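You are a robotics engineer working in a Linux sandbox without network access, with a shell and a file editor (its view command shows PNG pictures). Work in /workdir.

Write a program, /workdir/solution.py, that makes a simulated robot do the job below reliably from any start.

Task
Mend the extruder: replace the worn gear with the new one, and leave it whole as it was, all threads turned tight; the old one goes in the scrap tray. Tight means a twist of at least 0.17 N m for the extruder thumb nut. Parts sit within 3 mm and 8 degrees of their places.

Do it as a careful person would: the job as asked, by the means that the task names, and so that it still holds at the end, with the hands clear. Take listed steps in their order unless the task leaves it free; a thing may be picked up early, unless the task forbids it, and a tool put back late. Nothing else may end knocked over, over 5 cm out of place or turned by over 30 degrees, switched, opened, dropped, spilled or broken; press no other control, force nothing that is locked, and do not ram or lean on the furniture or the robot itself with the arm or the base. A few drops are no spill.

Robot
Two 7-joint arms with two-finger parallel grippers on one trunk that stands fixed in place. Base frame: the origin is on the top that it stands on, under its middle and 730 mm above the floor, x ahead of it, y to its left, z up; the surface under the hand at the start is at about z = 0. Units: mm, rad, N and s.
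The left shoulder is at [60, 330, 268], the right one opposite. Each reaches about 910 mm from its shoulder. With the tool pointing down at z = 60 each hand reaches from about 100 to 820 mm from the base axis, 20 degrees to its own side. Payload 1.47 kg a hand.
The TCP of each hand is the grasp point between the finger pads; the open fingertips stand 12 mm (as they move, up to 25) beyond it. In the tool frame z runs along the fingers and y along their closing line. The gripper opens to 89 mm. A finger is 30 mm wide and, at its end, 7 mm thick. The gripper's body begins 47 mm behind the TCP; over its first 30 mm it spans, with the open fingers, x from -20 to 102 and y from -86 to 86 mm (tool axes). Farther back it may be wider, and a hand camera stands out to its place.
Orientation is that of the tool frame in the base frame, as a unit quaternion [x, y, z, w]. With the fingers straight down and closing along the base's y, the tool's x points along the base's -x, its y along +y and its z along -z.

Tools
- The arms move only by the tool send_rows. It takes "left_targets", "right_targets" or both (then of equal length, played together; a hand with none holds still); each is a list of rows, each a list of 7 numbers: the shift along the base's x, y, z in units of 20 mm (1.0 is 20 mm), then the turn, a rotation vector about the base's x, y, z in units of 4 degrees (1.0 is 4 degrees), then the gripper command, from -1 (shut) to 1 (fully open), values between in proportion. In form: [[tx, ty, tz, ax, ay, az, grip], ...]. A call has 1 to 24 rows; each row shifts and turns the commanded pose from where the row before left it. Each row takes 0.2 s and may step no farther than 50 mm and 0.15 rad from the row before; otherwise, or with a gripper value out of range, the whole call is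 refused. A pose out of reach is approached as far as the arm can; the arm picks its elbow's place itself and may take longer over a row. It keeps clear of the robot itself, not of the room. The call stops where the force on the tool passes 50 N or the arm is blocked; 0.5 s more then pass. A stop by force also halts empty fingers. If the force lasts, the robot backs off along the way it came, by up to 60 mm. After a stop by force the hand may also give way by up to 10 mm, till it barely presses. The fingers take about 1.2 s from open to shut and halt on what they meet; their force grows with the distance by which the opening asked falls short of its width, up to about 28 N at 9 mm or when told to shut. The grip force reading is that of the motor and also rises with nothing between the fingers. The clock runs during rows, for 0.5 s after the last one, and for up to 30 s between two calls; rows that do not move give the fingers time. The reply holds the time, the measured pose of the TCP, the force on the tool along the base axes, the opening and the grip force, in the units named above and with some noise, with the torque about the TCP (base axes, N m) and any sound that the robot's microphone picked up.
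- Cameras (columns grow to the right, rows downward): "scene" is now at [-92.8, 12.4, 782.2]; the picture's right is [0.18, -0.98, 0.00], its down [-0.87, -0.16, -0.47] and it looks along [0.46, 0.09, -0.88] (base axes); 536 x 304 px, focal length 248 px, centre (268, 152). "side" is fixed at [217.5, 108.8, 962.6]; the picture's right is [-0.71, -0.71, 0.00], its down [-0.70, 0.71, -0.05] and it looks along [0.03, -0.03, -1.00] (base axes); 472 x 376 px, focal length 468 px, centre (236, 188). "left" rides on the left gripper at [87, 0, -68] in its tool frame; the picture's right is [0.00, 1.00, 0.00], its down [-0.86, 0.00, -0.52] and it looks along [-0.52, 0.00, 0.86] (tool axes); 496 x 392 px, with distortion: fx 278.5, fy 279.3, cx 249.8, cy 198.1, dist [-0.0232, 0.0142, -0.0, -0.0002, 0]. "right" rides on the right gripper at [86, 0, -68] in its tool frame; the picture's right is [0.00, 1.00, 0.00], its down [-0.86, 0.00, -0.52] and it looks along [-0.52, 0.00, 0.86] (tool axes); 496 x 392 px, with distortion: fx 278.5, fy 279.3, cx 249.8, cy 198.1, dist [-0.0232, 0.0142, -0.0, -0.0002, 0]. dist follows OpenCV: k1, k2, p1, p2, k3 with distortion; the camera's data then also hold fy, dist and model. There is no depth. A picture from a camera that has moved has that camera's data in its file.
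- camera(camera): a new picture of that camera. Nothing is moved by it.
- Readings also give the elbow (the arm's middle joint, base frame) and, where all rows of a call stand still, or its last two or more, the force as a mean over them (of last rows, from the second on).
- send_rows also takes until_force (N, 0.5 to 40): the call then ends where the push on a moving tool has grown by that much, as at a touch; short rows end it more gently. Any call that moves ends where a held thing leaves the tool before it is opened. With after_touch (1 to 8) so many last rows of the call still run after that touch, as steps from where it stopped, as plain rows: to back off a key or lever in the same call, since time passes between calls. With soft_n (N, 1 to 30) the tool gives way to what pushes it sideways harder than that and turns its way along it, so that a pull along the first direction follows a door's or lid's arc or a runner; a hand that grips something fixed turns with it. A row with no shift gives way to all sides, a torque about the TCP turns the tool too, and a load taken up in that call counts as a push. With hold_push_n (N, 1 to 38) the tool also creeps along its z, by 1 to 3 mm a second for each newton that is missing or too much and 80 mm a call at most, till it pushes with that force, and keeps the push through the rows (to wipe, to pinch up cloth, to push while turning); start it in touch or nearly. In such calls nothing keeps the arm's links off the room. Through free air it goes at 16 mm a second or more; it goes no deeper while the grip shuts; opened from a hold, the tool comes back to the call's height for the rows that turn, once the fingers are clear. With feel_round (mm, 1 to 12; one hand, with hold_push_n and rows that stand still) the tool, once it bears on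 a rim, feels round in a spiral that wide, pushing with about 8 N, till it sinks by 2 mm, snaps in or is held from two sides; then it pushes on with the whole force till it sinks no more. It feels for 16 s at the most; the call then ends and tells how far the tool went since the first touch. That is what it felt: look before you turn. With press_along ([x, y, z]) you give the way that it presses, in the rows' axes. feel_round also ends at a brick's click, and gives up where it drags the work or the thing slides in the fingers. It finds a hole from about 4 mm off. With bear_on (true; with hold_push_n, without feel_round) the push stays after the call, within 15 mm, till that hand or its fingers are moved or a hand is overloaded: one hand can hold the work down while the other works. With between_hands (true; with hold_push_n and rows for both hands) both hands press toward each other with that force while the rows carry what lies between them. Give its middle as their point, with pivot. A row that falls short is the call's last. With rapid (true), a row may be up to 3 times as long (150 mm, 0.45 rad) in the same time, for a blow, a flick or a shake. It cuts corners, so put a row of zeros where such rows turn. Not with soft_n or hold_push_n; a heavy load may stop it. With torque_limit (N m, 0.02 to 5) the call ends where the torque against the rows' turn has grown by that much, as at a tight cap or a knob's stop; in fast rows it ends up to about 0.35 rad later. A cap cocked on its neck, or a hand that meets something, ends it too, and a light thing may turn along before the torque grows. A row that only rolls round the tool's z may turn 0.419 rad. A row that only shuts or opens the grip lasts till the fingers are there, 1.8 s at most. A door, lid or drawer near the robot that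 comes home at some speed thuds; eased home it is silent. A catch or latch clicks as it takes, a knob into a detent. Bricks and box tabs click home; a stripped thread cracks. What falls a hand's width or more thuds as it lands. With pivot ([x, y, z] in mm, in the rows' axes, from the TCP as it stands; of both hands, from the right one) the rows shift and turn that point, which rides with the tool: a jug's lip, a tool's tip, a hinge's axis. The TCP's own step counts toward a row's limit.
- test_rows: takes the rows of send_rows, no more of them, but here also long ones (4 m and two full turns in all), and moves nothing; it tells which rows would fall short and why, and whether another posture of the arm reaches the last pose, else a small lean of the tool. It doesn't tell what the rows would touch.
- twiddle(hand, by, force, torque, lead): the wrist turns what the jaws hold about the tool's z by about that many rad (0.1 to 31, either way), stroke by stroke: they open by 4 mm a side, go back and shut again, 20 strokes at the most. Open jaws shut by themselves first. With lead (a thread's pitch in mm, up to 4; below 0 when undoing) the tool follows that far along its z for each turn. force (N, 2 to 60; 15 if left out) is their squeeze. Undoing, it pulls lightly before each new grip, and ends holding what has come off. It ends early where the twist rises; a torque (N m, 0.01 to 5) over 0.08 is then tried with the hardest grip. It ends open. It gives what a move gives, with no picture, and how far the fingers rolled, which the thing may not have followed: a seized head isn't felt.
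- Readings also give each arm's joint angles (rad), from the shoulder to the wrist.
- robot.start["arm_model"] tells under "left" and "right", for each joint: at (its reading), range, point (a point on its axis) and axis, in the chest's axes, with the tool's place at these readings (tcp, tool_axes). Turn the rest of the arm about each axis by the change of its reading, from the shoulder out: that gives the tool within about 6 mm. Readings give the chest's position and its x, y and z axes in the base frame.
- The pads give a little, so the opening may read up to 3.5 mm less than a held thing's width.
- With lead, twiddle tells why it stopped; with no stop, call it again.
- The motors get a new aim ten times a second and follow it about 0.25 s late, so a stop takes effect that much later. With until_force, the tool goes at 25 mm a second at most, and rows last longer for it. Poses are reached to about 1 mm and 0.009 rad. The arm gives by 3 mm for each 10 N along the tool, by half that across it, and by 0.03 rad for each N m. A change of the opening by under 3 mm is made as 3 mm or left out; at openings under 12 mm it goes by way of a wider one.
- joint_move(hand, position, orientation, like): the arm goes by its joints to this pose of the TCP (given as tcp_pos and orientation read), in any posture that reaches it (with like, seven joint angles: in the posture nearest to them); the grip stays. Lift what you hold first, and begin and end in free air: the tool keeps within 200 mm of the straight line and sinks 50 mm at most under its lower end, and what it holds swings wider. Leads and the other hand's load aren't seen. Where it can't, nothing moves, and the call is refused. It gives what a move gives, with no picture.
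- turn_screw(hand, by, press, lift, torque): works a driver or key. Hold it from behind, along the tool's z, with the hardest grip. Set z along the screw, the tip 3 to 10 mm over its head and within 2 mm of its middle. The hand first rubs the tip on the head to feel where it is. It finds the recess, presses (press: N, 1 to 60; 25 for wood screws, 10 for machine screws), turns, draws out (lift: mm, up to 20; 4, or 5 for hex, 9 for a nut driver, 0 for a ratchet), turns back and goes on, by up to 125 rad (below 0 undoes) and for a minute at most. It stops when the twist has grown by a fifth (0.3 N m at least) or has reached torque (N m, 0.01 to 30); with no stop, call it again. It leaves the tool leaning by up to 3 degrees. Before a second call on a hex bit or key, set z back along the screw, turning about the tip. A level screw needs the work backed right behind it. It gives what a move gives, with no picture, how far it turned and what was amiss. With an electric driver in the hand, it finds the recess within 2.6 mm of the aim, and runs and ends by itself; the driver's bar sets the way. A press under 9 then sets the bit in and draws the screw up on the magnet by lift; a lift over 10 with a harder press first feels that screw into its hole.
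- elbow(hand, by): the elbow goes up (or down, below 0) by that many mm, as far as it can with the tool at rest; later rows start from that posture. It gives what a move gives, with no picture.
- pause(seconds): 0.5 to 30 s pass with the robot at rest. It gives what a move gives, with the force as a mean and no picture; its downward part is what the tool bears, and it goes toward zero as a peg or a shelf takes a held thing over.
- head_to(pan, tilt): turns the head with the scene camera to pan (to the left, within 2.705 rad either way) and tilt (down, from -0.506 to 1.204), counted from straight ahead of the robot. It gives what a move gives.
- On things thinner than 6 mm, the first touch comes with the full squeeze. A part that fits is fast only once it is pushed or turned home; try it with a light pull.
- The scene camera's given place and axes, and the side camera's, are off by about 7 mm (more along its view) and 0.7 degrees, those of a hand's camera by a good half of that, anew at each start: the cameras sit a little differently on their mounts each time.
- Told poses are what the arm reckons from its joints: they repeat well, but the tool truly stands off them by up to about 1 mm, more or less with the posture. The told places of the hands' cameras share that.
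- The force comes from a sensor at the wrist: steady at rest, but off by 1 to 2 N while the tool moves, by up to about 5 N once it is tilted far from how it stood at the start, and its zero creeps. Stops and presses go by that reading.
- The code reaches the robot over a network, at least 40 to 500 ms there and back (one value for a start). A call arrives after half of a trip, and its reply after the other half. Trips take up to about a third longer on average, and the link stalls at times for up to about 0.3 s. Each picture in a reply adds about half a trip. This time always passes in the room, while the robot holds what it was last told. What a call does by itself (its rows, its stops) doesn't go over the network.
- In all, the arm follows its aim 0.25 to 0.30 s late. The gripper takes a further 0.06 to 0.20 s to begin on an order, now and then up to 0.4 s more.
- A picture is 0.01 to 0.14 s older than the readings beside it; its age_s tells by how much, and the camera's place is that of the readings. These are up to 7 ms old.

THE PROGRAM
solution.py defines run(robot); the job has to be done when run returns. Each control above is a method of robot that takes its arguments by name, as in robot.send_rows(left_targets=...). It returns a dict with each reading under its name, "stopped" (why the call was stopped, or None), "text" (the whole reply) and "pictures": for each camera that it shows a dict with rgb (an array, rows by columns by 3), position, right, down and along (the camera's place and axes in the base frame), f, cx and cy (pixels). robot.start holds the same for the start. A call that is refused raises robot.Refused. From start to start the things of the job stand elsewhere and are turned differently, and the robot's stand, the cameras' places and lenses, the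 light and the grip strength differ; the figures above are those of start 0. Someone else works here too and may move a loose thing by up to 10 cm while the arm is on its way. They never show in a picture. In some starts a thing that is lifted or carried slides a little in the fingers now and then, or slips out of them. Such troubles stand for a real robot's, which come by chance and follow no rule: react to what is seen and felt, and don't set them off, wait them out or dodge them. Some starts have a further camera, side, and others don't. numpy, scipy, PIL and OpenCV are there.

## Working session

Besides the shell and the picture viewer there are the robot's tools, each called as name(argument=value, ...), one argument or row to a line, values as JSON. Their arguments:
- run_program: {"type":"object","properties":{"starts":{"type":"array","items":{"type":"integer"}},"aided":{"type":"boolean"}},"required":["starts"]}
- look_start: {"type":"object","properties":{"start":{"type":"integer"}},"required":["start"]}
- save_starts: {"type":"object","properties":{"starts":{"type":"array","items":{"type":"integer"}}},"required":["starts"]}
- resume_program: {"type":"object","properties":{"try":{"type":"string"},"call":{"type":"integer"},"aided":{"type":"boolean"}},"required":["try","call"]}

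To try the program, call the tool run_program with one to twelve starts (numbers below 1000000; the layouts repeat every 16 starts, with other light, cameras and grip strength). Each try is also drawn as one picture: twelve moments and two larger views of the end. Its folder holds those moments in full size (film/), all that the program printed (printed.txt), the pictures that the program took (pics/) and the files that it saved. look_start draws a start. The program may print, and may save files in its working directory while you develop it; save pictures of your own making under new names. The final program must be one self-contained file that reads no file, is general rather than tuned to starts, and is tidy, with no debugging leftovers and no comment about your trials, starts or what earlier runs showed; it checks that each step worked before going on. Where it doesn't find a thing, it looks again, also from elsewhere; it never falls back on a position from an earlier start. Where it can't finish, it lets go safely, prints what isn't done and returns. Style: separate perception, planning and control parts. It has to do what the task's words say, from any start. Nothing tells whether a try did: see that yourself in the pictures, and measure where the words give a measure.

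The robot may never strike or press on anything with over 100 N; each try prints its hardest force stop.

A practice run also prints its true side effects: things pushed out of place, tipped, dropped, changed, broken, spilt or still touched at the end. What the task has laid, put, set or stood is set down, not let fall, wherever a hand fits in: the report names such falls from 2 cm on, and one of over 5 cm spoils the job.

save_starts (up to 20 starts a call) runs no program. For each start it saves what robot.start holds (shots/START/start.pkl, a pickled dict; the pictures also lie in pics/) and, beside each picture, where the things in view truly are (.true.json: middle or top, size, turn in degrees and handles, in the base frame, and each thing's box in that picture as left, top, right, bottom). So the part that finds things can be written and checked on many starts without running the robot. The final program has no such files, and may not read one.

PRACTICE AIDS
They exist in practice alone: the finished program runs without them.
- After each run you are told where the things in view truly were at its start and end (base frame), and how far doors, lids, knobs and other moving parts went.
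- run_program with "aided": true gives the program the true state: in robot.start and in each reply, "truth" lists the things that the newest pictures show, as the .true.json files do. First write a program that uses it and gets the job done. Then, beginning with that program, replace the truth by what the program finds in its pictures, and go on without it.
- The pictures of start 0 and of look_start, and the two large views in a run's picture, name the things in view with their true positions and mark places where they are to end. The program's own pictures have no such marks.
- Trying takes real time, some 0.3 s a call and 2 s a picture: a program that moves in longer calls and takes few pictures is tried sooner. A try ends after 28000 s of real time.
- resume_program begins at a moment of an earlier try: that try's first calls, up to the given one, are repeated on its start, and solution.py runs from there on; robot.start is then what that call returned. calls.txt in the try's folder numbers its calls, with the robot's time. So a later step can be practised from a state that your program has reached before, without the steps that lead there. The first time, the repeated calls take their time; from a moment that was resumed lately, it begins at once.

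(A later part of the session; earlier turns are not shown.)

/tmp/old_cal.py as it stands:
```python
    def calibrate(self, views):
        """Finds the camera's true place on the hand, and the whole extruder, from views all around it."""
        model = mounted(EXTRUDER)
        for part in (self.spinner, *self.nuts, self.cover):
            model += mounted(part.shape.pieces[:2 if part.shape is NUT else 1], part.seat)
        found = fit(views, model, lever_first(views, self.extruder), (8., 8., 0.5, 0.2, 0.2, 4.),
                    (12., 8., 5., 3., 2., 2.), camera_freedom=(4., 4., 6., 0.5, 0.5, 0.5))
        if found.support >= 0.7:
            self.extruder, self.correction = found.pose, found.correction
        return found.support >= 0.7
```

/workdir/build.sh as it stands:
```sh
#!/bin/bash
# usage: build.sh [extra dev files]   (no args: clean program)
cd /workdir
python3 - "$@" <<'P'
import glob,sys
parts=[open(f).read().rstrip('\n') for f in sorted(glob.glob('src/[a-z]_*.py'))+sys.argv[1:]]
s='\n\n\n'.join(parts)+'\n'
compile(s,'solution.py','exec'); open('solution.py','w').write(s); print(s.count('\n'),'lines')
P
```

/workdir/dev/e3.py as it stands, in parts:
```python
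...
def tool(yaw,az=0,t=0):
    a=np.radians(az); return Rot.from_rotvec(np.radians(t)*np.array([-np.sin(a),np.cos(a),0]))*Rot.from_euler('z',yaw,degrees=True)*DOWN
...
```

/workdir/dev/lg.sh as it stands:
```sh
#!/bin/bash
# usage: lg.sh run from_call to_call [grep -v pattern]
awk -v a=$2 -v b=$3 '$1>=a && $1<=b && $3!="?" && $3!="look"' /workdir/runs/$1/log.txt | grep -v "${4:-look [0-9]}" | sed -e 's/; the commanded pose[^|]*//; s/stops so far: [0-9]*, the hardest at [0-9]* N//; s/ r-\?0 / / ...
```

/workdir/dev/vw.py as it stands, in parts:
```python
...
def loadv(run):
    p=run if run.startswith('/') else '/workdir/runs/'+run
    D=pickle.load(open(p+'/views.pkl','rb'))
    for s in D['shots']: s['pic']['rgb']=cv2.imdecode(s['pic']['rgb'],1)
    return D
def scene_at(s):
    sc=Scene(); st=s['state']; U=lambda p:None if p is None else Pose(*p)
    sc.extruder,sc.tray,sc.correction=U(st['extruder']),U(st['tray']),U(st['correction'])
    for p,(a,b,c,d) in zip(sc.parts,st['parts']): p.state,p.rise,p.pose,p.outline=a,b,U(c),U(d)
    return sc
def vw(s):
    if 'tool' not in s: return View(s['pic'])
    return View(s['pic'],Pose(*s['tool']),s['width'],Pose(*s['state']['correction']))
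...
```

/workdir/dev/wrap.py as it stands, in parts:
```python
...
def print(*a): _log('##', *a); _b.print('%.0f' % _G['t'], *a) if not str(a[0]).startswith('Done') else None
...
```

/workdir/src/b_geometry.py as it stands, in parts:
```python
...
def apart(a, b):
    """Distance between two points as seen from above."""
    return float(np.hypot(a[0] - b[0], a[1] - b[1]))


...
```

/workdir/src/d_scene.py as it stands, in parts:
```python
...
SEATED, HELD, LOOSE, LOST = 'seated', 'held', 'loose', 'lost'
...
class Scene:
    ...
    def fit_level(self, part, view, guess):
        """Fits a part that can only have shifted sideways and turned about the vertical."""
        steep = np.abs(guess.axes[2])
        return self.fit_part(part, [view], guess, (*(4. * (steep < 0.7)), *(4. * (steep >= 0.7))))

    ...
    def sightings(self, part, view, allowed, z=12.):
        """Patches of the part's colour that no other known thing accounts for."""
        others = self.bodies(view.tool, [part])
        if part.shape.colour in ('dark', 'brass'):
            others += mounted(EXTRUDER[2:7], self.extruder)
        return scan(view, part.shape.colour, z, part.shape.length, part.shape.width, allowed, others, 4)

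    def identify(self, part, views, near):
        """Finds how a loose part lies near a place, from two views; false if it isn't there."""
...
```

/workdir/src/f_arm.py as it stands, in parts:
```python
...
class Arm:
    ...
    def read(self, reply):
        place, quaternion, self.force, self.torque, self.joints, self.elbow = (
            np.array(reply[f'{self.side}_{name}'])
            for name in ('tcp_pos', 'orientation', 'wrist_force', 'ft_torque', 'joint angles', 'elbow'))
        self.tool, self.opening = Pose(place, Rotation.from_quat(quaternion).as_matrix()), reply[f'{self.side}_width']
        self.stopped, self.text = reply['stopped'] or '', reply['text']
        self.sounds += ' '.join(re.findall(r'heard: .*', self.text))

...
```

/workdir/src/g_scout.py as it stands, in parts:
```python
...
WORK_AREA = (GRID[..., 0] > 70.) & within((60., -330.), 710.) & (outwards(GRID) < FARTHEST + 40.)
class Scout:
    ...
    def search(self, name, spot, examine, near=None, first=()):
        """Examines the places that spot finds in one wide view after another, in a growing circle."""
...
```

```bash
cd /workdir; ./build.sh dev/wrap.py; python3 dev/mock.py lying=1 pull=20 2>&1 | tail -8; python3 dev/mock.py lying=1 pull=20 drop=3 fall=90 'ext=(151,51,0)' psi=-73 2>&1 | tail -8; python3 dev/t_nut.py 2>&1 | tail -3; head -30 dev/t_nut.py
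```

```text
1923 lines
678 Setback: the thumb nut 2 stood too high.
804 The extruder is mended.
cpu 16 calls 602 pics 84
[('spinner', 'seated', 0), ('thumb nut 1', 'seated', np.float64(-0.01)), ('thumb nut 2', 'seated', np.float64(-0.01)), ('cover', 'seated', 0.0), ('worn gear', 'loose', 0.0), ('new gear', 'seated', 0.0)] 804.5000000000324
187 Setback: the right hand was stopped on its way (the held thing left the tool).
209 Setback: the fingers met something wider than the thumb nut 1.
221 Setback: the fingers met something wider than the thumb nut 1.
233 Setback: the fingers met something wider than the thumb nut 1.
679 The extruder is mended.
cpu 18 calls 546 pics 91
[('spinner', 'seated', 0), ('thumb nut 1', 'seated', np.float64(-0.01)), ('thumb nut 2', 'seated', np.float64(-0.01)), ('cover', 'seated', 0.0), ('worn gear', 'loose', 0.0), ('new gear', 'seated', 0.0)] 679.7000000000135
import re,sys
for run in sys.argv[1:]:
    L=[' '.join(l.split()) for l in open(f'/workdir/runs/{run}/log.txt')]
    on=False
    for l in L:
        if '* screw_on' in l:
            on=True; y0=float(re.search(r' y(-?\d+) t',l).group(1)); tot=0; prev=None; ws=[]; h0=last; tight=None; T=[]
        m=re.search(r'> r (\d+) .* r(-?\d+) .*= .* y(-?\d+) l.* q(-?\d+) .* T(\S+) w([\d.]+)',l)
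        if m:
            y,q,t,w=float(m.group(3)),float(m.group(4)),float(m.group(5)),float(m.group(6))
            if on and w<26:
                if abs(q-lastq)>0.5 or abs(y-last)>.5: d=-(q-lastq); d+=((y-last-d)+180)%360-180; tot+=d
                if abs(float(m.group(2)))>20: ws.append(w)
                hy=y; T.append(t)
            last,lastq=y,q
        if on and '* tighten' in l and tight is None: tight=tot
        if on and ' rise thumb' in l:
            y1=float(re.search(r' y(-?\d+) t',l).group(1)); on=False
            print(run,'hand turned',tot,'in tighten',tot-tight,'nut lag mod360',(y1-y0-tot+180)%360-180,'rel start',(y0-h0)%30,'rel end',(y1-hy)%30,ws,max(T))
```

```bash
cd /workdir; cat > dev/t_39.py <<'E'
exec(open('/workdir/dev/vw.py').read().split("if __name__")[0])
D=loadv('016_start39'); S=D['shots']
sc=scene_at(S[57]); n=sc.nuts[0]; f=sc.fit_level(n,vw(S[57]),n.pose); print(f.support,f.count,f.pose.place)
sc=scene_at(S[63]); n=sc.nuts[0]; print(sc.identify(n,[vw(S[63]),vw(S[64])],np.array([192.,-14,12])),n.pose.place,n.pose.tilt)
for i in (58,61,65,66,67,68): sc=scene_at(S[i]); print(i,[p.place[:2].astype(int).tolist() for p in sc.sightings(sc.nuts[0],vw(S[i]),WORK_AREA)])
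# every stored loose-nut look, all runs: support
for run in [r for r in sorted(os.listdir('/workdir/runs')) if r[:3] in('012','016')]:
    D=loadv(run); out=[]
    for s in D['shots']:
        if 'tool' not in s: continue
        sc=scene_at(s); v=vw(s)
        for n in sc.nuts:
            if n.state==LOOSE and apart(n.pose.place,v.tool.place)<5:
                f=sc.fit_level(n,v,n.pose); out.append('%.2f'%f.support)
    print(run,' '.join(out))
E
python3 dev/t_39.py
```

```text
1.0 108 [189.2   -9.52   6.5 ]
True [189.93  -8.67   6.5 ] 0.0
58 [[188, -8], [410, -378], [380, -336], [394, -362]]
61 [[192, -10]]
65 [[548, 34], [548, -52], [190, -8], [366, -332]]
66 [[334, -320], [366, -318], [196, -10], [506, 56]]
67 [[194, -8], [558, 152], [280, 144]]
68 [[188, -8], [558, 10], [554, -76]]
012_start17 1.00 1.00 1.00 1.00 1.00 1.00
012_start19 1.00 1.00 1.00 1.00 1.00 0.00 1.00 0.78
012_start20 0.99 1.00 1.00 1.00 1.00 1.00
012_start21 1.00 1.00
012_start23 1.00 1.00
012_start24 1.00 1.00 1.00 1.00 1.00 1.00
012_start25 1.00 1.00 1.00 0.99 1.00 1.00
012_start26 1.00 1.00 1.00 0.99 1.00 1.00
012_start27 0.99 1.00 1.00 1.00 1.00 1.00
012_start29 1.00 1.00 1.00 0.99 1.00 1.00
012_start30 0.99 1.00 1.00 1.00 1.00 0.00 1.00 1.00
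012_start31 
016_start32 1.00 1.00 1.00 1.00 1.00 1.00
016_start34 1.00 1.00 1.00 1.00 1.00 0.99
016_start35 1.00 1.00 1.00 1.00 1.00 1.00
016_start37 0.99 1.00 1.00 1.00 1.00 1.00
016_start38 1.00 1.00 1.00 1.00 1.00 1.00
016_start39 1.00 0.99 1.00
016_start41 1.00 1.00 1.00 1.00 1.00 1.00
016_start43 1.00 1.00 1.00 0.99 1.00 0.00 1.00 0.99
016_start44 1.00 1.00 1.00 1.00 1.00 1.00
016_start45 1.00 1.00 1.00 1.00 1.00 0.00 0.99 0.97 1.00 1.00 1.00
016_start46 
016_start47 1.00 1.00 1.00 0.99 1.00 1.00 1.00 1.00 1.00
```

```bash
cd /workdir; for k in "loose spinner" "loose cover" "loose new gear" "level cover" "outline cover" "level spinner" "outline spinner" "level new" "outline new" "level worn" "outline worn" "level thumb" "outline thumb" "rise cover" "rise spinner" "rise new" "rise thumb" " ext " " tray T" " tray F"; do echo "$k: $(grep -h "$k" runs/016*/log.txt | grep -o ' [01]\.[0-9][0-9]/[0-9]*' | sort -n | head -9 | tr -d '\n') n=$(grep -h "$k" runs/016*/log.txt | wc -l)"; done
```

```text
loose spinner:  1.00/66 1.00/66 1.00/66 1.00/66 1.00/66 1.00/66 1.00/66 1.00/66 1.00/66 n=34
loose cover:  0.90/184 0.97/184 0.97/184 0.97/184 0.98/184 0.98/184 0.99/184 0.99/184 0.99/184 n=33
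loose new gear:  0.01/76 0.17/69 0.21/68 0.42/77 0.73/92 0.76/92 0.84/89 0.84/92 0.89/87 n=34
level cover:  0.84/75 0.90/151 0.90/73 0.91/75 0.95/74 0.95/75 0.96/150 0.96/75 0.96/75 n=22
outline cover:  0.84/73 0.92/74 0.92/74 0.93/150 0.93/151 0.94/150 0.94/151 0.95/151 0.95/151 n=44
level spinner:  0.85/33 0.97/32 0.97/32 1.00/32 1.00/32 1.00/32 1.00/32 1.00/32 1.00/32 n=22
outline spinner:  0.85/33 0.91/32 0.94/32 0.94/33 0.94/34 0.97/32 0.98/41 1.00/32 1.00/32 n=44
level new:  0.77/61 0.82/56 0.87/54 0.88/60 0.91/57 0.91/58 0.93/54 0.93/57 0.93/58 n=15
outline new:  0.74/61 0.85/60 0.85/61 0.86/56 0.88/57 0.89/56 0.90/58 0.90/58 0.90/60 n=37
level worn:  0.68/19 0.68/19 0.71/21 0.74/23 0.75/20 0.75/20 0.75/20 0.75/20 0.75/24 n=11
outline worn:  0.70/20 0.70/20 0.70/20 0.75/20 0.75/24 0.76/21 0.76/21 0.79/19 0.80/25 n=11
level thumb:  0.66/74 0.79/76 0.84/73 0.86/73 0.89/76 0.91/77 0.92/74 0.94/71 0.95/73 n=44
outline thumb:  0.66/74 0.66/76 0.67/75 0.78/76 0.83/72 0.86/74 0.87/76 0.89/75 0.89/75 n=85
rise cover:  0.96/109 0.99/108 0.99/108 1.00/108 1.00/108 1.00/108 1.00/108 1.00/108 1.00/108 n=11
rise spinner:  1.00/66 1.00/66 1.00/66 1.00/66 1.00/66 1.00/66 1.00/66 1.00/66 1.00/66 n=10
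rise new:  0.78/40 0.82/39 0.82/40 0.82/40 0.85/40 0.85/40 0.85/40 0.85/40 0.85/40 n=11
rise thumb:  0.96/84 0.98/84 0.99/84 0.99/84 0.99/84 0.99/84 1.00/84 1.00/84 1.00/84 n=20
 ext :  0.39/2113 0.76/135 0.76/170 0.79/138 0.80/170 0.81/135 0.81/178 0.81/187 0.81/197 n=303
 tray T:  0.68/136 0.69/142 0.69/144 0.71/176 0.72/140 0.72/141 0.72/176 0.73/143 0.73/176 n=107
 tray F:  n=0
```

run_program(
  starts=[34,37,39,46,33,36,40,42],
  aided=true,
)

```text
start 34: the program ran to its end; ended at 763 s after 517 calls; force stops 0; side effects: none; picture: runs/017_start34/film.png
truly, at the start (base frame, mm): extruder motor middle [279.0, 127.0, 50.0], turned -90.0 degrees; new gear middle [342.0, 3.0, 8.0], turned -2.0 degrees; extruder cover middle [279.0, 127.0, 84.0], turned -90.0 degrees; extruder thumb nut middle [279.0, 163.0, 94.0], turned -90.0 degrees; extruder thumb nut middle [279.0, 91.0, 94.0], turned -90.0 degrees; shaft spinner middle [279.0, 127.0, 98.0], turned -90.0 degrees; scrap top [307.0, -117.0, 13.0], turned -165.0 degrees; extruder leaflet middle [579.0, 127.0, 133.0], turned -90.0 degrees; scrap tray middle [307.0, -117.0, 20.0], turned -165.0 degrees; spares kit board middle [318.0, -123.0, 9.0], turned -90.0 degrees; fixings kit board middle [298.0, 378.0, 10.0], turned -90.0 degrees; red parts tray middle [827.0, 502.0, 143.0], turned -135.0 degrees; teal t-shirt middle [317.0, -378.0, 42.0], its own corners (two of the hem, then the upper outer ends) [[222.0, -388.0, 2.0], [338.0, -365.0, 1.0], [222.0, -452.0, 10.0], [240.0, -314.0, 3.0]], the middle of its top edge [401.0, -430.0, 10.0], 11% lying open
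truly, at the end (base frame, mm): extruder motor middle [278.0, 128.0, 50.0], turned -90.0 degrees; new gear middle [278.0, 127.0, 68.0], turned -38.0 degrees; extruder cover middle [278.0, 129.0, 84.0], turned -90.0 degrees; extruder thumb nut middle [278.0, 164.0, 94.0], turned 70.0 degrees; extruder thumb nut middle [278.0, 92.0, 94.0], turned 24.0 degrees; shaft spinner middle [278.0, 128.0, 98.0], turned -91.0 degrees; worn gear middle [308.0, -121.0, 23.0], turned -91.0 degrees; scrap top [307.0, -117.0, 13.0], turned -165.0 degrees; scrap tray middle [307.0, -117.0, 20.0], turned -165.0 degrees; spares kit board middle [318.0, -123.0, 9.0], turned -90.0 degrees; orange cloth middle [299.0, 609.0, 13.0], its own corners [[205.0, 715.0, 1.0], [213.0, 515.0, 1.0], [399.0, 520.0, 1.0], [372.0, 700.0, 8.0]], 40% lying open; teal t-shirt middle [317.0, -378.0, 42.0], its own corners (two of the hem, then the upper outer ends) [[222.0, -388.0, 2.0], [338.0, -365.0, 1.0], [222.0, -452.0, 10.0], [240.0, -314.0, 3.0]], the middle of its top edge [401.0, -430.0, 10.0], 11% lying open; fixings kit board middle [298.0, 378.0, 10.0], turned -90.0 degrees; extruder leaflet middle [579.0, 127.0, 133.0], turned -90.0 degrees
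763 The extruder is mended.
cpu 14 calls 517 pics 74

start 37: the program ran to its end; ended at 738 s after 553 calls; force stops 0; side effects: none; picture: runs/017_start37/film.png
truly, at the start (base frame, mm): extruder motor middle [279.0, 127.0, 50.0], turned -90.0 degrees; new gear middle [228.0, 11.0, 8.0], turned -166.0 degrees; extruder cover middle [279.0, 127.0, 84.0], turned -90.0 degrees; extruder thumb nut middle [279.0, 163.0, 94.0], turned -90.0 degrees; extruder thumb nut middle [279.0, 91.0, 94.0], turned -90.0 degrees; shaft spinner middle [279.0, 127.0, 98.0], turned -90.0 degrees; scrap top [396.0, -113.0, 13.0], turned -38.0 degrees; scrap tray middle [396.0, -113.0, 20.0], turned -38.0 degrees; extruder leaflet middle [579.0, 127.0, 133.0], turned -90.0 degrees; spares kit board middle [318.0, -123.0, 9.0], turned -90.0 degrees; fixings kit board middle [288.0, 362.0, 10.0], turned -62.0 degrees; teal t-shirt middle [317.0, -378.0, 42.0], its own corners (two of the hem, then the upper outer ends) [[222.0, -388.0, 2.0], [338.0, -365.0, 1.0], [222.0, -452.0, 10.0], [240.0, -314.0, 3.0]], the middle of its top edge [401.0, -430.0, 10.0], 11% lying open
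truly, at the end (base frame, mm): extruder motor middle [279.0, 128.0, 50.0], turned -90.0 degrees; new gear middle [278.0, 128.0, 68.0], turned -142.0 degrees; extruder cover middle [278.0, 128.0, 84.0], turned -90.0 degrees; extruder thumb nut middle [279.0, 164.0, 94.0], turned 98.0 degrees; extruder thumb nut middle [278.0, 92.0, 94.0], turned 31.0 degrees; shaft spinner middle [279.0, 128.0, 98.0], turned -90.0 degrees; worn gear middle [395.0, -115.0, 23.0], turned -120.0 degrees; scrap top [396.0, -113.0, 13.0], turned -38.0 degrees; scrap tray middle [396.0, -113.0, 20.0], turned -38.0 degrees; spares kit board middle [318.0, -123.0, 9.0], turned -90.0 degrees; orange cloth middle [299.0, 609.0, 13.0], its own corners [[205.0, 715.0, 1.0], [213.0, 515.0, 1.0], [399.0, 520.0, 1.0], [372.0, 700.0, 8.0]], 40% lying open; extruder leaflet middle [579.0, 127.0, 133.0], turned -90.0 degrees; teal t-shirt middle [317.0, -378.0, 42.0], its own corners (two of the hem, then the upper outer ends) [[222.0, -388.0, 2.0], [338.0, -365.0, 1.0], [222.0, -452.0, 10.0], [240.0, -314.0, 3.0]], the middle of its top edge [401.0, -430.0, 10.0], 11% lying open; fixings kit board middle [288.0, 362.0, 10.0], turned -62.0 degrees
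460 Setback: the cover slid in the fingers.
738 The extruder is mended.
cpu 18 calls 553 pics 86

start 39: the program ran to its end; ended at 780 s after 571 calls; force stops 0; side effects: none; picture: runs/017_start39/film.png
truly, at the start (base frame, mm): extruder motor middle [279.0, 127.0, 50.0], turned -90.0 degrees; new gear middle [253.0, 4.0, 8.0], turned -175.0 degrees; extruder cover middle [279.0, 127.0, 84.0], turned -90.0 degrees; extruder thumb nut middle [279.0, 163.0, 94.0], turned -90.0 degrees; extruder thumb nut middle [279.0, 91.0, 94.0], turned -90.0 degrees; shaft spinner middle [279.0, 127.0, 98.0], turned -90.0 degrees; scrap top [384.0, -104.0, 13.0], turned 116.0 degrees; scrap tray middle [384.0, -104.0, 20.0], turned 116.0 degrees; spares kit board middle [318.0, -123.0, 9.0], turned -90.0 degrees; fixings kit board middle [298.0, 378.0, 10.0], turned -90.0 degrees; extruder leaflet middle [579.0, 127.0, 133.0], turned -90.0 degrees; orange cloth middle [299.0, 609.0, 13.0], its own corners [[205.0, 715.0, 1.0], [213.0, 515.0, 1.0], [399.0, 520.0, 1.0], [372.0, 700.0, 8.0]], 40% lying open; teal t-shirt middle [317.0, -378.0, 42.0], its own corners (two of the hem, then the upper outer ends) [[222.0, -388.0, 2.0], [338.0, -365.0, 1.0], [222.0, -452.0, 10.0], [240.0, -314.0, 3.0]], the middle of its top edge [401.0, -430.0, 10.0], 11% lying open
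truly, at the end (base frame, mm): extruder motor middle [278.0, 127.0, 50.0], turned -91.0 degrees; new gear middle [278.0, 127.0, 68.0], turned -35.0 degrees; extruder cover middle [278.0, 128.0, 84.0], turned -92.0 degrees; extruder thumb nut middle [278.0, 163.0, 94.0], turned 143.0 degrees; extruder thumb nut middle [277.0, 91.0, 94.0], turned 35.0 degrees; shaft spinner middle [278.0, 127.0, 98.0], turned -107.0 degrees; worn gear middle [371.0, -109.0, 23.0], turned -161.0 degrees; scrap top [384.0, -104.0, 13.0], turned 116.0 degrees; scrap tray middle [384.0, -104.0, 20.0], turned 116.0 degrees; spares kit board middle [318.0, -123.0, 9.0], turned -90.0 degrees; orange cloth middle [299.0, 609.0, 13.0], its own corners [[205.0, 715.0, 1.0], [213.0, 515.0, 1.0], [399.0, 520.0, 1.0], [372.0, 700.0, 8.0]], 40% lying open; extruder leaflet middle [579.0, 127.0, 133.0], turned -90.0 degrees; teal t-shirt middle [317.0, -378.0, 42.0], its own corners (two of the hem, then the upper outer ends) [[222.0, -388.0, 2.0], [338.0, -365.0, 1.0], [222.0, -452.0, 10.0], [240.0, -314.0, 3.0]], the middle of its top edge [401.0, -430.0, 10.0], 11% lying open; fixings kit board middle [298.0, 378.0, 10.0], turned -90.0 degrees
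413 Setback: the new gear was not where it had been.
477 Setback: the cover slid in the fingers.
780 The extruder is mended.
cpu 17 calls 571 pics 85

start 46: the program ran to its end; ended at 755 s after 612 calls; force stops 0; side effects: none; picture: runs/017_start46/film.png
truly, at the start (base frame, mm): extruder motor middle [188.0, 143.0, 50.0], turned -139.0 degrees; new gear middle [200.0, -38.0, 10.0], turned -44.0 degrees; extruder cover middle [188.0, 143.0, 84.0], turned -139.0 degrees; extruder thumb nut middle [215.0, 167.0, 94.0], turned -139.0 degrees; extruder thumb nut middle [161.0, 120.0, 94.0], turned -139.0 degrees; shaft spinner middle [188.0, 143.0, 98.0], turned -139.0 degrees; scrap top [342.0, -109.0, 13.0], turned 57.0 degrees; fixings kit board middle [298.0, 378.0, 10.0], turned -90.0 degrees; extruder leaflet middle [598.0, 145.0, 133.0], turned -74.0 degrees; orange cloth middle [299.0, 609.0, 13.0], its own corners [[205.0, 715.0, 1.0], [213.0, 515.0, 1.0], [399.0, 520.0, 1.0], [372.0, 700.0, 8.0]], 40% lying open; scrap tray middle [342.0, -109.0, 20.0], turned 57.0 degrees; spares kit board middle [318.0, -123.0, 9.0], turned -90.0 degrees
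truly, at the end (base frame, mm): extruder motor middle [188.0, 142.0, 50.0], turned -139.0 degrees; new gear middle [187.0, 142.0, 68.0], turned -3.0 degrees; extruder cover middle [187.0, 142.0, 84.0], turned 41.0 degrees; extruder thumb nut middle [215.0, 165.0, 94.0], turned -10.0 degrees; extruder thumb nut middle [160.0, 118.0, 94.0], turned -28.0 degrees; shaft spinner middle [188.0, 142.0, 98.0], turned -137.0 degrees; worn gear middle [339.0, -106.0, 23.0], turned 151.0 degrees; scrap top [342.0, -109.0, 13.0], turned 57.0 degrees; scrap tray middle [342.0, -109.0, 20.0], turned 57.0 degrees; spares kit board middle [318.0, -123.0, 9.0], turned -90.0 degrees; orange cloth middle [299.0, 609.0, 13.0], its own corners [[205.0, 715.0, 1.0], [213.0, 515.0, 1.0], [399.0, 520.0, 1.0], [372.0, 700.0, 8.0]], 40% lying open; teal t-shirt middle [317.0, -378.0, 42.0], its own corners (two of the hem, then the upper outer ends) [[222.0, -388.0, 2.0], [338.0, -365.0, 1.0], [222.0, -452.0, 10.0], [240.0, -314.0, 3.0]], the middle of its top edge [401.0, -430.0, 10.0], 11% lying open; fixings kit board middle [298.0, 378.0, 10.0], turned -90.0 degrees; extruder leaflet middle [598.0, 145.0, 133.0], turned -74.0 degrees
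430 Setback: the right hand was stopped on its way (stopped in row 7 (right hand): the held thing left the tool; the commanded pose is now the measured one).
755 The extruder is mended.
cpu 18 calls 612 pics 76

start 33: the program ran to its end; ended at 815 s after 531 calls; force stops 0; side effects: none; picture: runs/017_start33/film.png
truly, at the start (base frame, mm): extruder motor middle [279.0, 127.0, 50.0], turned -90.0 degrees; new gear middle [401.0, -57.0, 19.0], turned 178.0 degrees; extruder cover middle [279.0, 127.0, 84.0], turned -90.0 degrees; extruder thumb nut middle [279.0, 163.0, 94.0], turned -90.0 degrees; extruder thumb nut middle [279.0, 91.0, 94.0], turned -90.0 degrees; shaft spinner middle [279.0, 127.0, 98.0], turned -90.0 degrees; scrap top [310.0, -119.0, 13.0], turned -26.0 degrees; scrap tray middle [310.0, -119.0, 20.0], turned -26.0 degrees; spares kit board middle [318.0, -123.0, 9.0], turned -90.0 degrees; extruder leaflet middle [579.0, 127.0, 133.0], turned -90.0 degrees; fixings kit board middle [298.0, 378.0, 10.0], turned -90.0 degrees; orange cloth middle [299.0, 609.0, 13.0], its own corners [[205.0, 715.0, 1.0], [213.0, 515.0, 1.0], [399.0, 520.0, 1.0], [372.0, 700.0, 8.0]], 40% lying open; teal t-shirt middle [317.0, -378.0, 42.0], its own corners (two of the hem, then the upper outer ends) [[222.0, -388.0, 2.0], [338.0, -365.0, 1.0], [222.0, -452.0, 10.0], [240.0, -314.0, 3.0]], the middle of its top edge [401.0, -430.0, 10.0], 11% lying open; red parts tray middle [827.0, 502.0, 143.0], turned -135.0 degrees
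truly, at the end (base frame, mm): extruder motor middle [280.0, 123.0, 50.0], turned -90.0 degrees; new gear middle [279.0, 124.0, 68.0], turned -157.0 degrees; extruder cover middle [280.0, 124.0, 84.0], turned -90.0 degrees; extruder thumb nut middle [280.0, 159.0, 94.0], turned 24.0 degrees; extruder thumb nut middle [280.0, 87.0, 94.0], turned 13.0 degrees; shaft spinner middle [280.0, 123.0, 98.0], turned -86.0 degrees; worn gear middle [309.0, -121.0, 23.0], turned -120.0 degrees; scrap top [310.0, -119.0, 13.0], turned -26.0 degrees; scrap tray middle [310.0, -119.0, 20.0], turned -26.0 degrees; spares kit board middle [318.0, -123.0, 9.0], turned -90.0 degrees; orange cloth middle [299.0, 609.0, 13.0], its own corners [[205.0, 715.0, 1.0], [213.0, 515.0, 1.0], [399.0, 520.0, 1.0], [372.0, 700.0, 8.0]], 40% lying open; teal t-shirt middle [317.0, -378.0, 42.0], its own corners (two of the hem, then the upper outer ends) [[222.0, -388.0, 2.0], [338.0, -365.0, 1.0], [222.0, -452.0, 10.0], [240.0, -314.0, 3.0]], the middle of its top edge [401.0, -430.0, 10.0], 11% lying open; fixings kit board middle [298.0, 378.0, 10.0], turned -90.0 degrees; extruder leaflet middle [579.0, 127.0, 133.0], turned -90.0 degrees
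480 Setback: the thumb nut 1 was not where it had been.
815 The extruder is mended.
cpu 16 calls 531 pics 75

start 36: the program ran to its end; ended at 753 s after 517 calls; force stops 0; side effects: none; picture: runs/017_start36/film.png
truly, at the start (base frame, mm): extruder motor middle [281.0, 137.0, 50.0], turned -89.0 degrees; new gear middle [372.0, -1.0, 10.0], turned 25.0 degrees; extruder cover middle [281.0, 137.0, 84.0], turned -89.0 degrees; extruder thumb nut middle [281.0, 173.0, 94.0], turned -89.0 degrees; extruder thumb nut middle [282.0, 101.0, 94.0], turned -89.0 degrees; shaft spinner middle [281.0, 137.0, 98.0], turned -89.0 degrees; scrap top [264.0, -81.0, 13.0], turned 49.0 degrees; extruder leaflet middle [581.0, 140.0, 133.0], turned -89.0 degrees; spares kit board middle [318.0, -123.0, 9.0], turned -90.0 degrees; scrap tray middle [264.0, -81.0, 20.0], turned 49.0 degrees; fixings kit board middle [298.0, 378.0, 10.0], turned -90.0 degrees; teal t-shirt middle [317.0, -378.0, 42.0], its own corners (two of the hem, then the upper outer ends) [[222.0, -388.0, 2.0], [338.0, -365.0, 1.0], [222.0, -452.0, 10.0], [240.0, -314.0, 3.0]], the middle of its top edge [401.0, -430.0, 10.0], 11% lying open; orange cloth middle [299.0, 609.0, 13.0], its own corners [[205.0, 715.0, 1.0], [213.0, 515.0, 1.0], [399.0, 520.0, 1.0], [372.0, 700.0, 8.0]], 40% lying open
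truly, at the end (base frame, mm): extruder motor middle [281.0, 136.0, 50.0], turned -89.0 degrees; new gear middle [281.0, 137.0, 68.0], turned 56.0 degrees; extruder cover middle [281.0, 136.0, 84.0], turned -90.0 degrees; extruder thumb nut middle [281.0, 172.0, 94.0], turned -35.0 degrees; extruder thumb nut middle [281.0, 100.0, 94.0], turned -4.0 degrees; shaft spinner middle [281.0, 136.0, 98.0], turned -145.0 degrees; worn gear middle [274.0, -71.0, 23.0], turned -120.0 degrees; scrap top [264.0, -81.0, 13.0], turned 49.0 degrees; scrap tray middle [264.0, -81.0, 20.0], turned 49.0 degrees; spares kit board middle [318.0, -123.0, 9.0], turned -90.0 degrees; orange cloth middle [299.0, 609.0, 13.0], its own corners [[205.0, 715.0, 1.0], [213.0, 515.0, 1.0], [399.0, 520.0, 1.0], [372.0, 700.0, 8.0]], 40% lying open; teal t-shirt middle [317.0, -378.0, 42.0], its own corners (two of the hem, then the upper outer ends) [[222.0, -388.0, 2.0], [338.0, -365.0, 1.0], [222.0, -452.0, 10.0], [240.0, -314.0, 3.0]], the middle of its top edge [401.0, -430.0, 10.0], 11% lying open; fixings kit board middle [298.0, 378.0, 10.0], turned -90.0 degrees; extruder leaflet middle [581.0, 140.0, 133.0], turned -89.0 degrees
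444 Setback: the fingers met something beside the thumb nut 1.
675 Setback: the spinner was not where it had been.
716 Setback: the spinner slid in the fingers.
753 The extruder is mended.
cpu 16 calls 517 pics 79

start 40: the program ran to its end; ended at 792 s after 603 calls; force stops 0; side effects: none; picture: runs/017_start40/film.png
truly, at the start (base frame, mm): extruder motor middle [279.0, 127.0, 50.0], turned -90.0 degrees; new gear middle [311.0, -34.0, 19.0], turned 35.0 degrees; extruder cover middle [279.0, 127.0, 84.0], turned -90.0 degrees; extruder thumb nut middle [279.0, 163.0, 94.0], turned -90.0 degrees; extruder thumb nut middle [279.0, 91.0, 94.0], turned -90.0 degrees; shaft spinner middle [279.0, 127.0, 98.0], turned -90.0 degrees; scrap top [323.0, -163.0, 13.0], turned -90.0 degrees; scrap tray middle [323.0, -163.0, 20.0], turned -90.0 degrees; spares kit board middle [318.0, -123.0, 9.0], turned -90.0 degrees; extruder leaflet middle [579.0, 127.0, 133.0], turned -90.0 degrees; fixings kit board middle [298.0, 378.0, 10.0], turned -90.0 degrees; teal t-shirt middle [317.0, -378.0, 42.0], its own corners (two of the hem, then the upper outer ends) [[222.0, -388.0, 2.0], [338.0, -365.0, 1.0], [222.0, -452.0, 10.0], [240.0, -314.0, 3.0]], the middle of its top edge [401.0, -430.0, 10.0], 11% lying open
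truly, at the end (base frame, mm): extruder motor middle [279.0, 127.0, 50.0], turned -90.0 degrees; new gear middle [279.0, 126.0, 68.0], turned 114.0 degrees; extruder cover middle [279.0, 126.0, 84.0], turned -90.0 degrees; extruder thumb nut middle [279.0, 163.0, 94.0], turned 100.0 degrees; extruder thumb nut middle [279.0, 91.0, 94.0], turned -5.0 degrees; shaft spinner middle [279.0, 127.0, 98.0], turned -91.0 degrees; worn gear middle [328.0, -163.0, 23.0], turned 180.0 degrees; scrap top [323.0, -163.0, 13.0], turned -90.0 degrees; scrap tray middle [323.0, -163.0, 20.0], turned -90.0 degrees; spares kit board middle [318.0, -123.0, 9.0], turned -90.0 degrees; teal t-shirt middle [317.0, -378.0, 42.0], its own corners (two of the hem, then the upper outer ends) [[222.0, -388.0, 2.0], [338.0, -365.0, 1.0], [222.0, -452.0, 10.0], [240.0, -314.0, 3.0]], the middle of its top edge [401.0, -430.0, 10.0], 11% lying open; orange cloth middle [299.0, 609.0, 13.0], its own corners [[205.0, 715.0, 1.0], [213.0, 515.0, 1.0], [399.0, 520.0, 1.0], [372.0, 700.0, 8.0]], 40% lying open; fixings kit board middle [298.0, 378.0, 10.0], turned -90.0 degrees; extruder leaflet middle [579.0, 127.0, 133.0], turned -90.0 degrees
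629 Setback: the spinner slid in the fingers.
655 Setback: the spinner slid in the fingers.
682 Setback: the spinner slid in the fingers.
709 Setback: the spinner slid in the fingers.
792 The extruder is mended.
cpu 17 calls 603 pics 94

start 42: the program ran to its end; ended at 704 s after 533 calls; force stops 0; side effects: none; picture: runs/017_start42/film.png
truly, at the start (base frame, mm): extruder motor middle [279.0, 127.0, 50.0], turned -90.0 degrees; new gear middle [388.0, -57.0, 19.0], turned -54.0 degrees; extruder cover middle [279.0, 127.0, 84.0], turned -90.0 degrees; extruder thumb nut middle [279.0, 163.0, 94.0], turned -90.0 degrees; extruder thumb nut middle [279.0, 91.0, 94.0], turned -90.0 degrees; shaft spinner middle [279.0, 127.0, 98.0], turned -90.0 degrees; scrap top [266.0, -78.0, 13.0], turned 58.0 degrees; extruder leaflet middle [579.0, 127.0, 133.0], turned -90.0 degrees; fixings kit board middle [298.0, 378.0, 10.0], turned -90.0 degrees; spares kit board middle [318.0, -123.0, 9.0], turned -90.0 degrees; scrap tray middle [266.0, -78.0, 20.0], turned 58.0 degrees; orange cloth middle [299.0, 609.0, 13.0], its own corners [[205.0, 715.0, 1.0], [213.0, 515.0, 1.0], [399.0, 520.0, 1.0], [372.0, 700.0, 8.0]], 40% lying open; red parts tray middle [827.0, 502.0, 143.0], turned -135.0 degrees; hex key middle [820.0, 622.0, 133.0], turned -135.0 degrees
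truly, at the end (base frame, mm): extruder motor middle [279.0, 127.0, 50.0], turned -90.0 degrees; new gear middle [278.0, 127.0, 68.0], turned 111.0 degrees; extruder cover middle [279.0, 128.0, 84.0], turned -90.0 degrees; extruder thumb nut middle [279.0, 163.0, 94.0], turned 45.0 degrees; extruder thumb nut middle [278.0, 91.0, 94.0], turned 176.0 degrees; shaft spinner middle [279.0, 127.0, 98.0], turned -96.0 degrees; worn gear middle [277.0, -85.0, 23.0], turned -30.0 degrees; scrap top [266.0, -78.0, 13.0], turned 58.0 degrees; scrap tray middle [266.0, -78.0, 20.0], turned 58.0 degrees; spares kit board middle [318.0, -123.0, 9.0], turned -90.0 degrees; orange cloth middle [299.0, 609.0, 13.0], its own corners [[205.0, 715.0, 1.0], [213.0, 515.0, 1.0], [399.0, 520.0, 1.0], [372.0, 700.0, 8.0]], 40% lying open; teal t-shirt middle [317.0, -378.0, 42.0], its own corners (two of the hem, then the upper outer ends) [[222.0, -388.0, 2.0], [338.0, -365.0, 1.0], [222.0, -452.0, 10.0], [240.0, -314.0, 3.0]], the middle of its top edge [401.0, -430.0, 10.0], 11% lying open; fixings kit board middle [298.0, 378.0, 10.0], turned -90.0 degrees; extruder leaflet middle [579.0, 127.0, 133.0], turned -90.0 degrees
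351 Setback: the right hand was stopped on its way (stopped in row 5 (right hand): the held thing left the tool; the commanded pose is now the measured one).
704 The extruder is mended.
cpu 16 calls 533 pics 76
```

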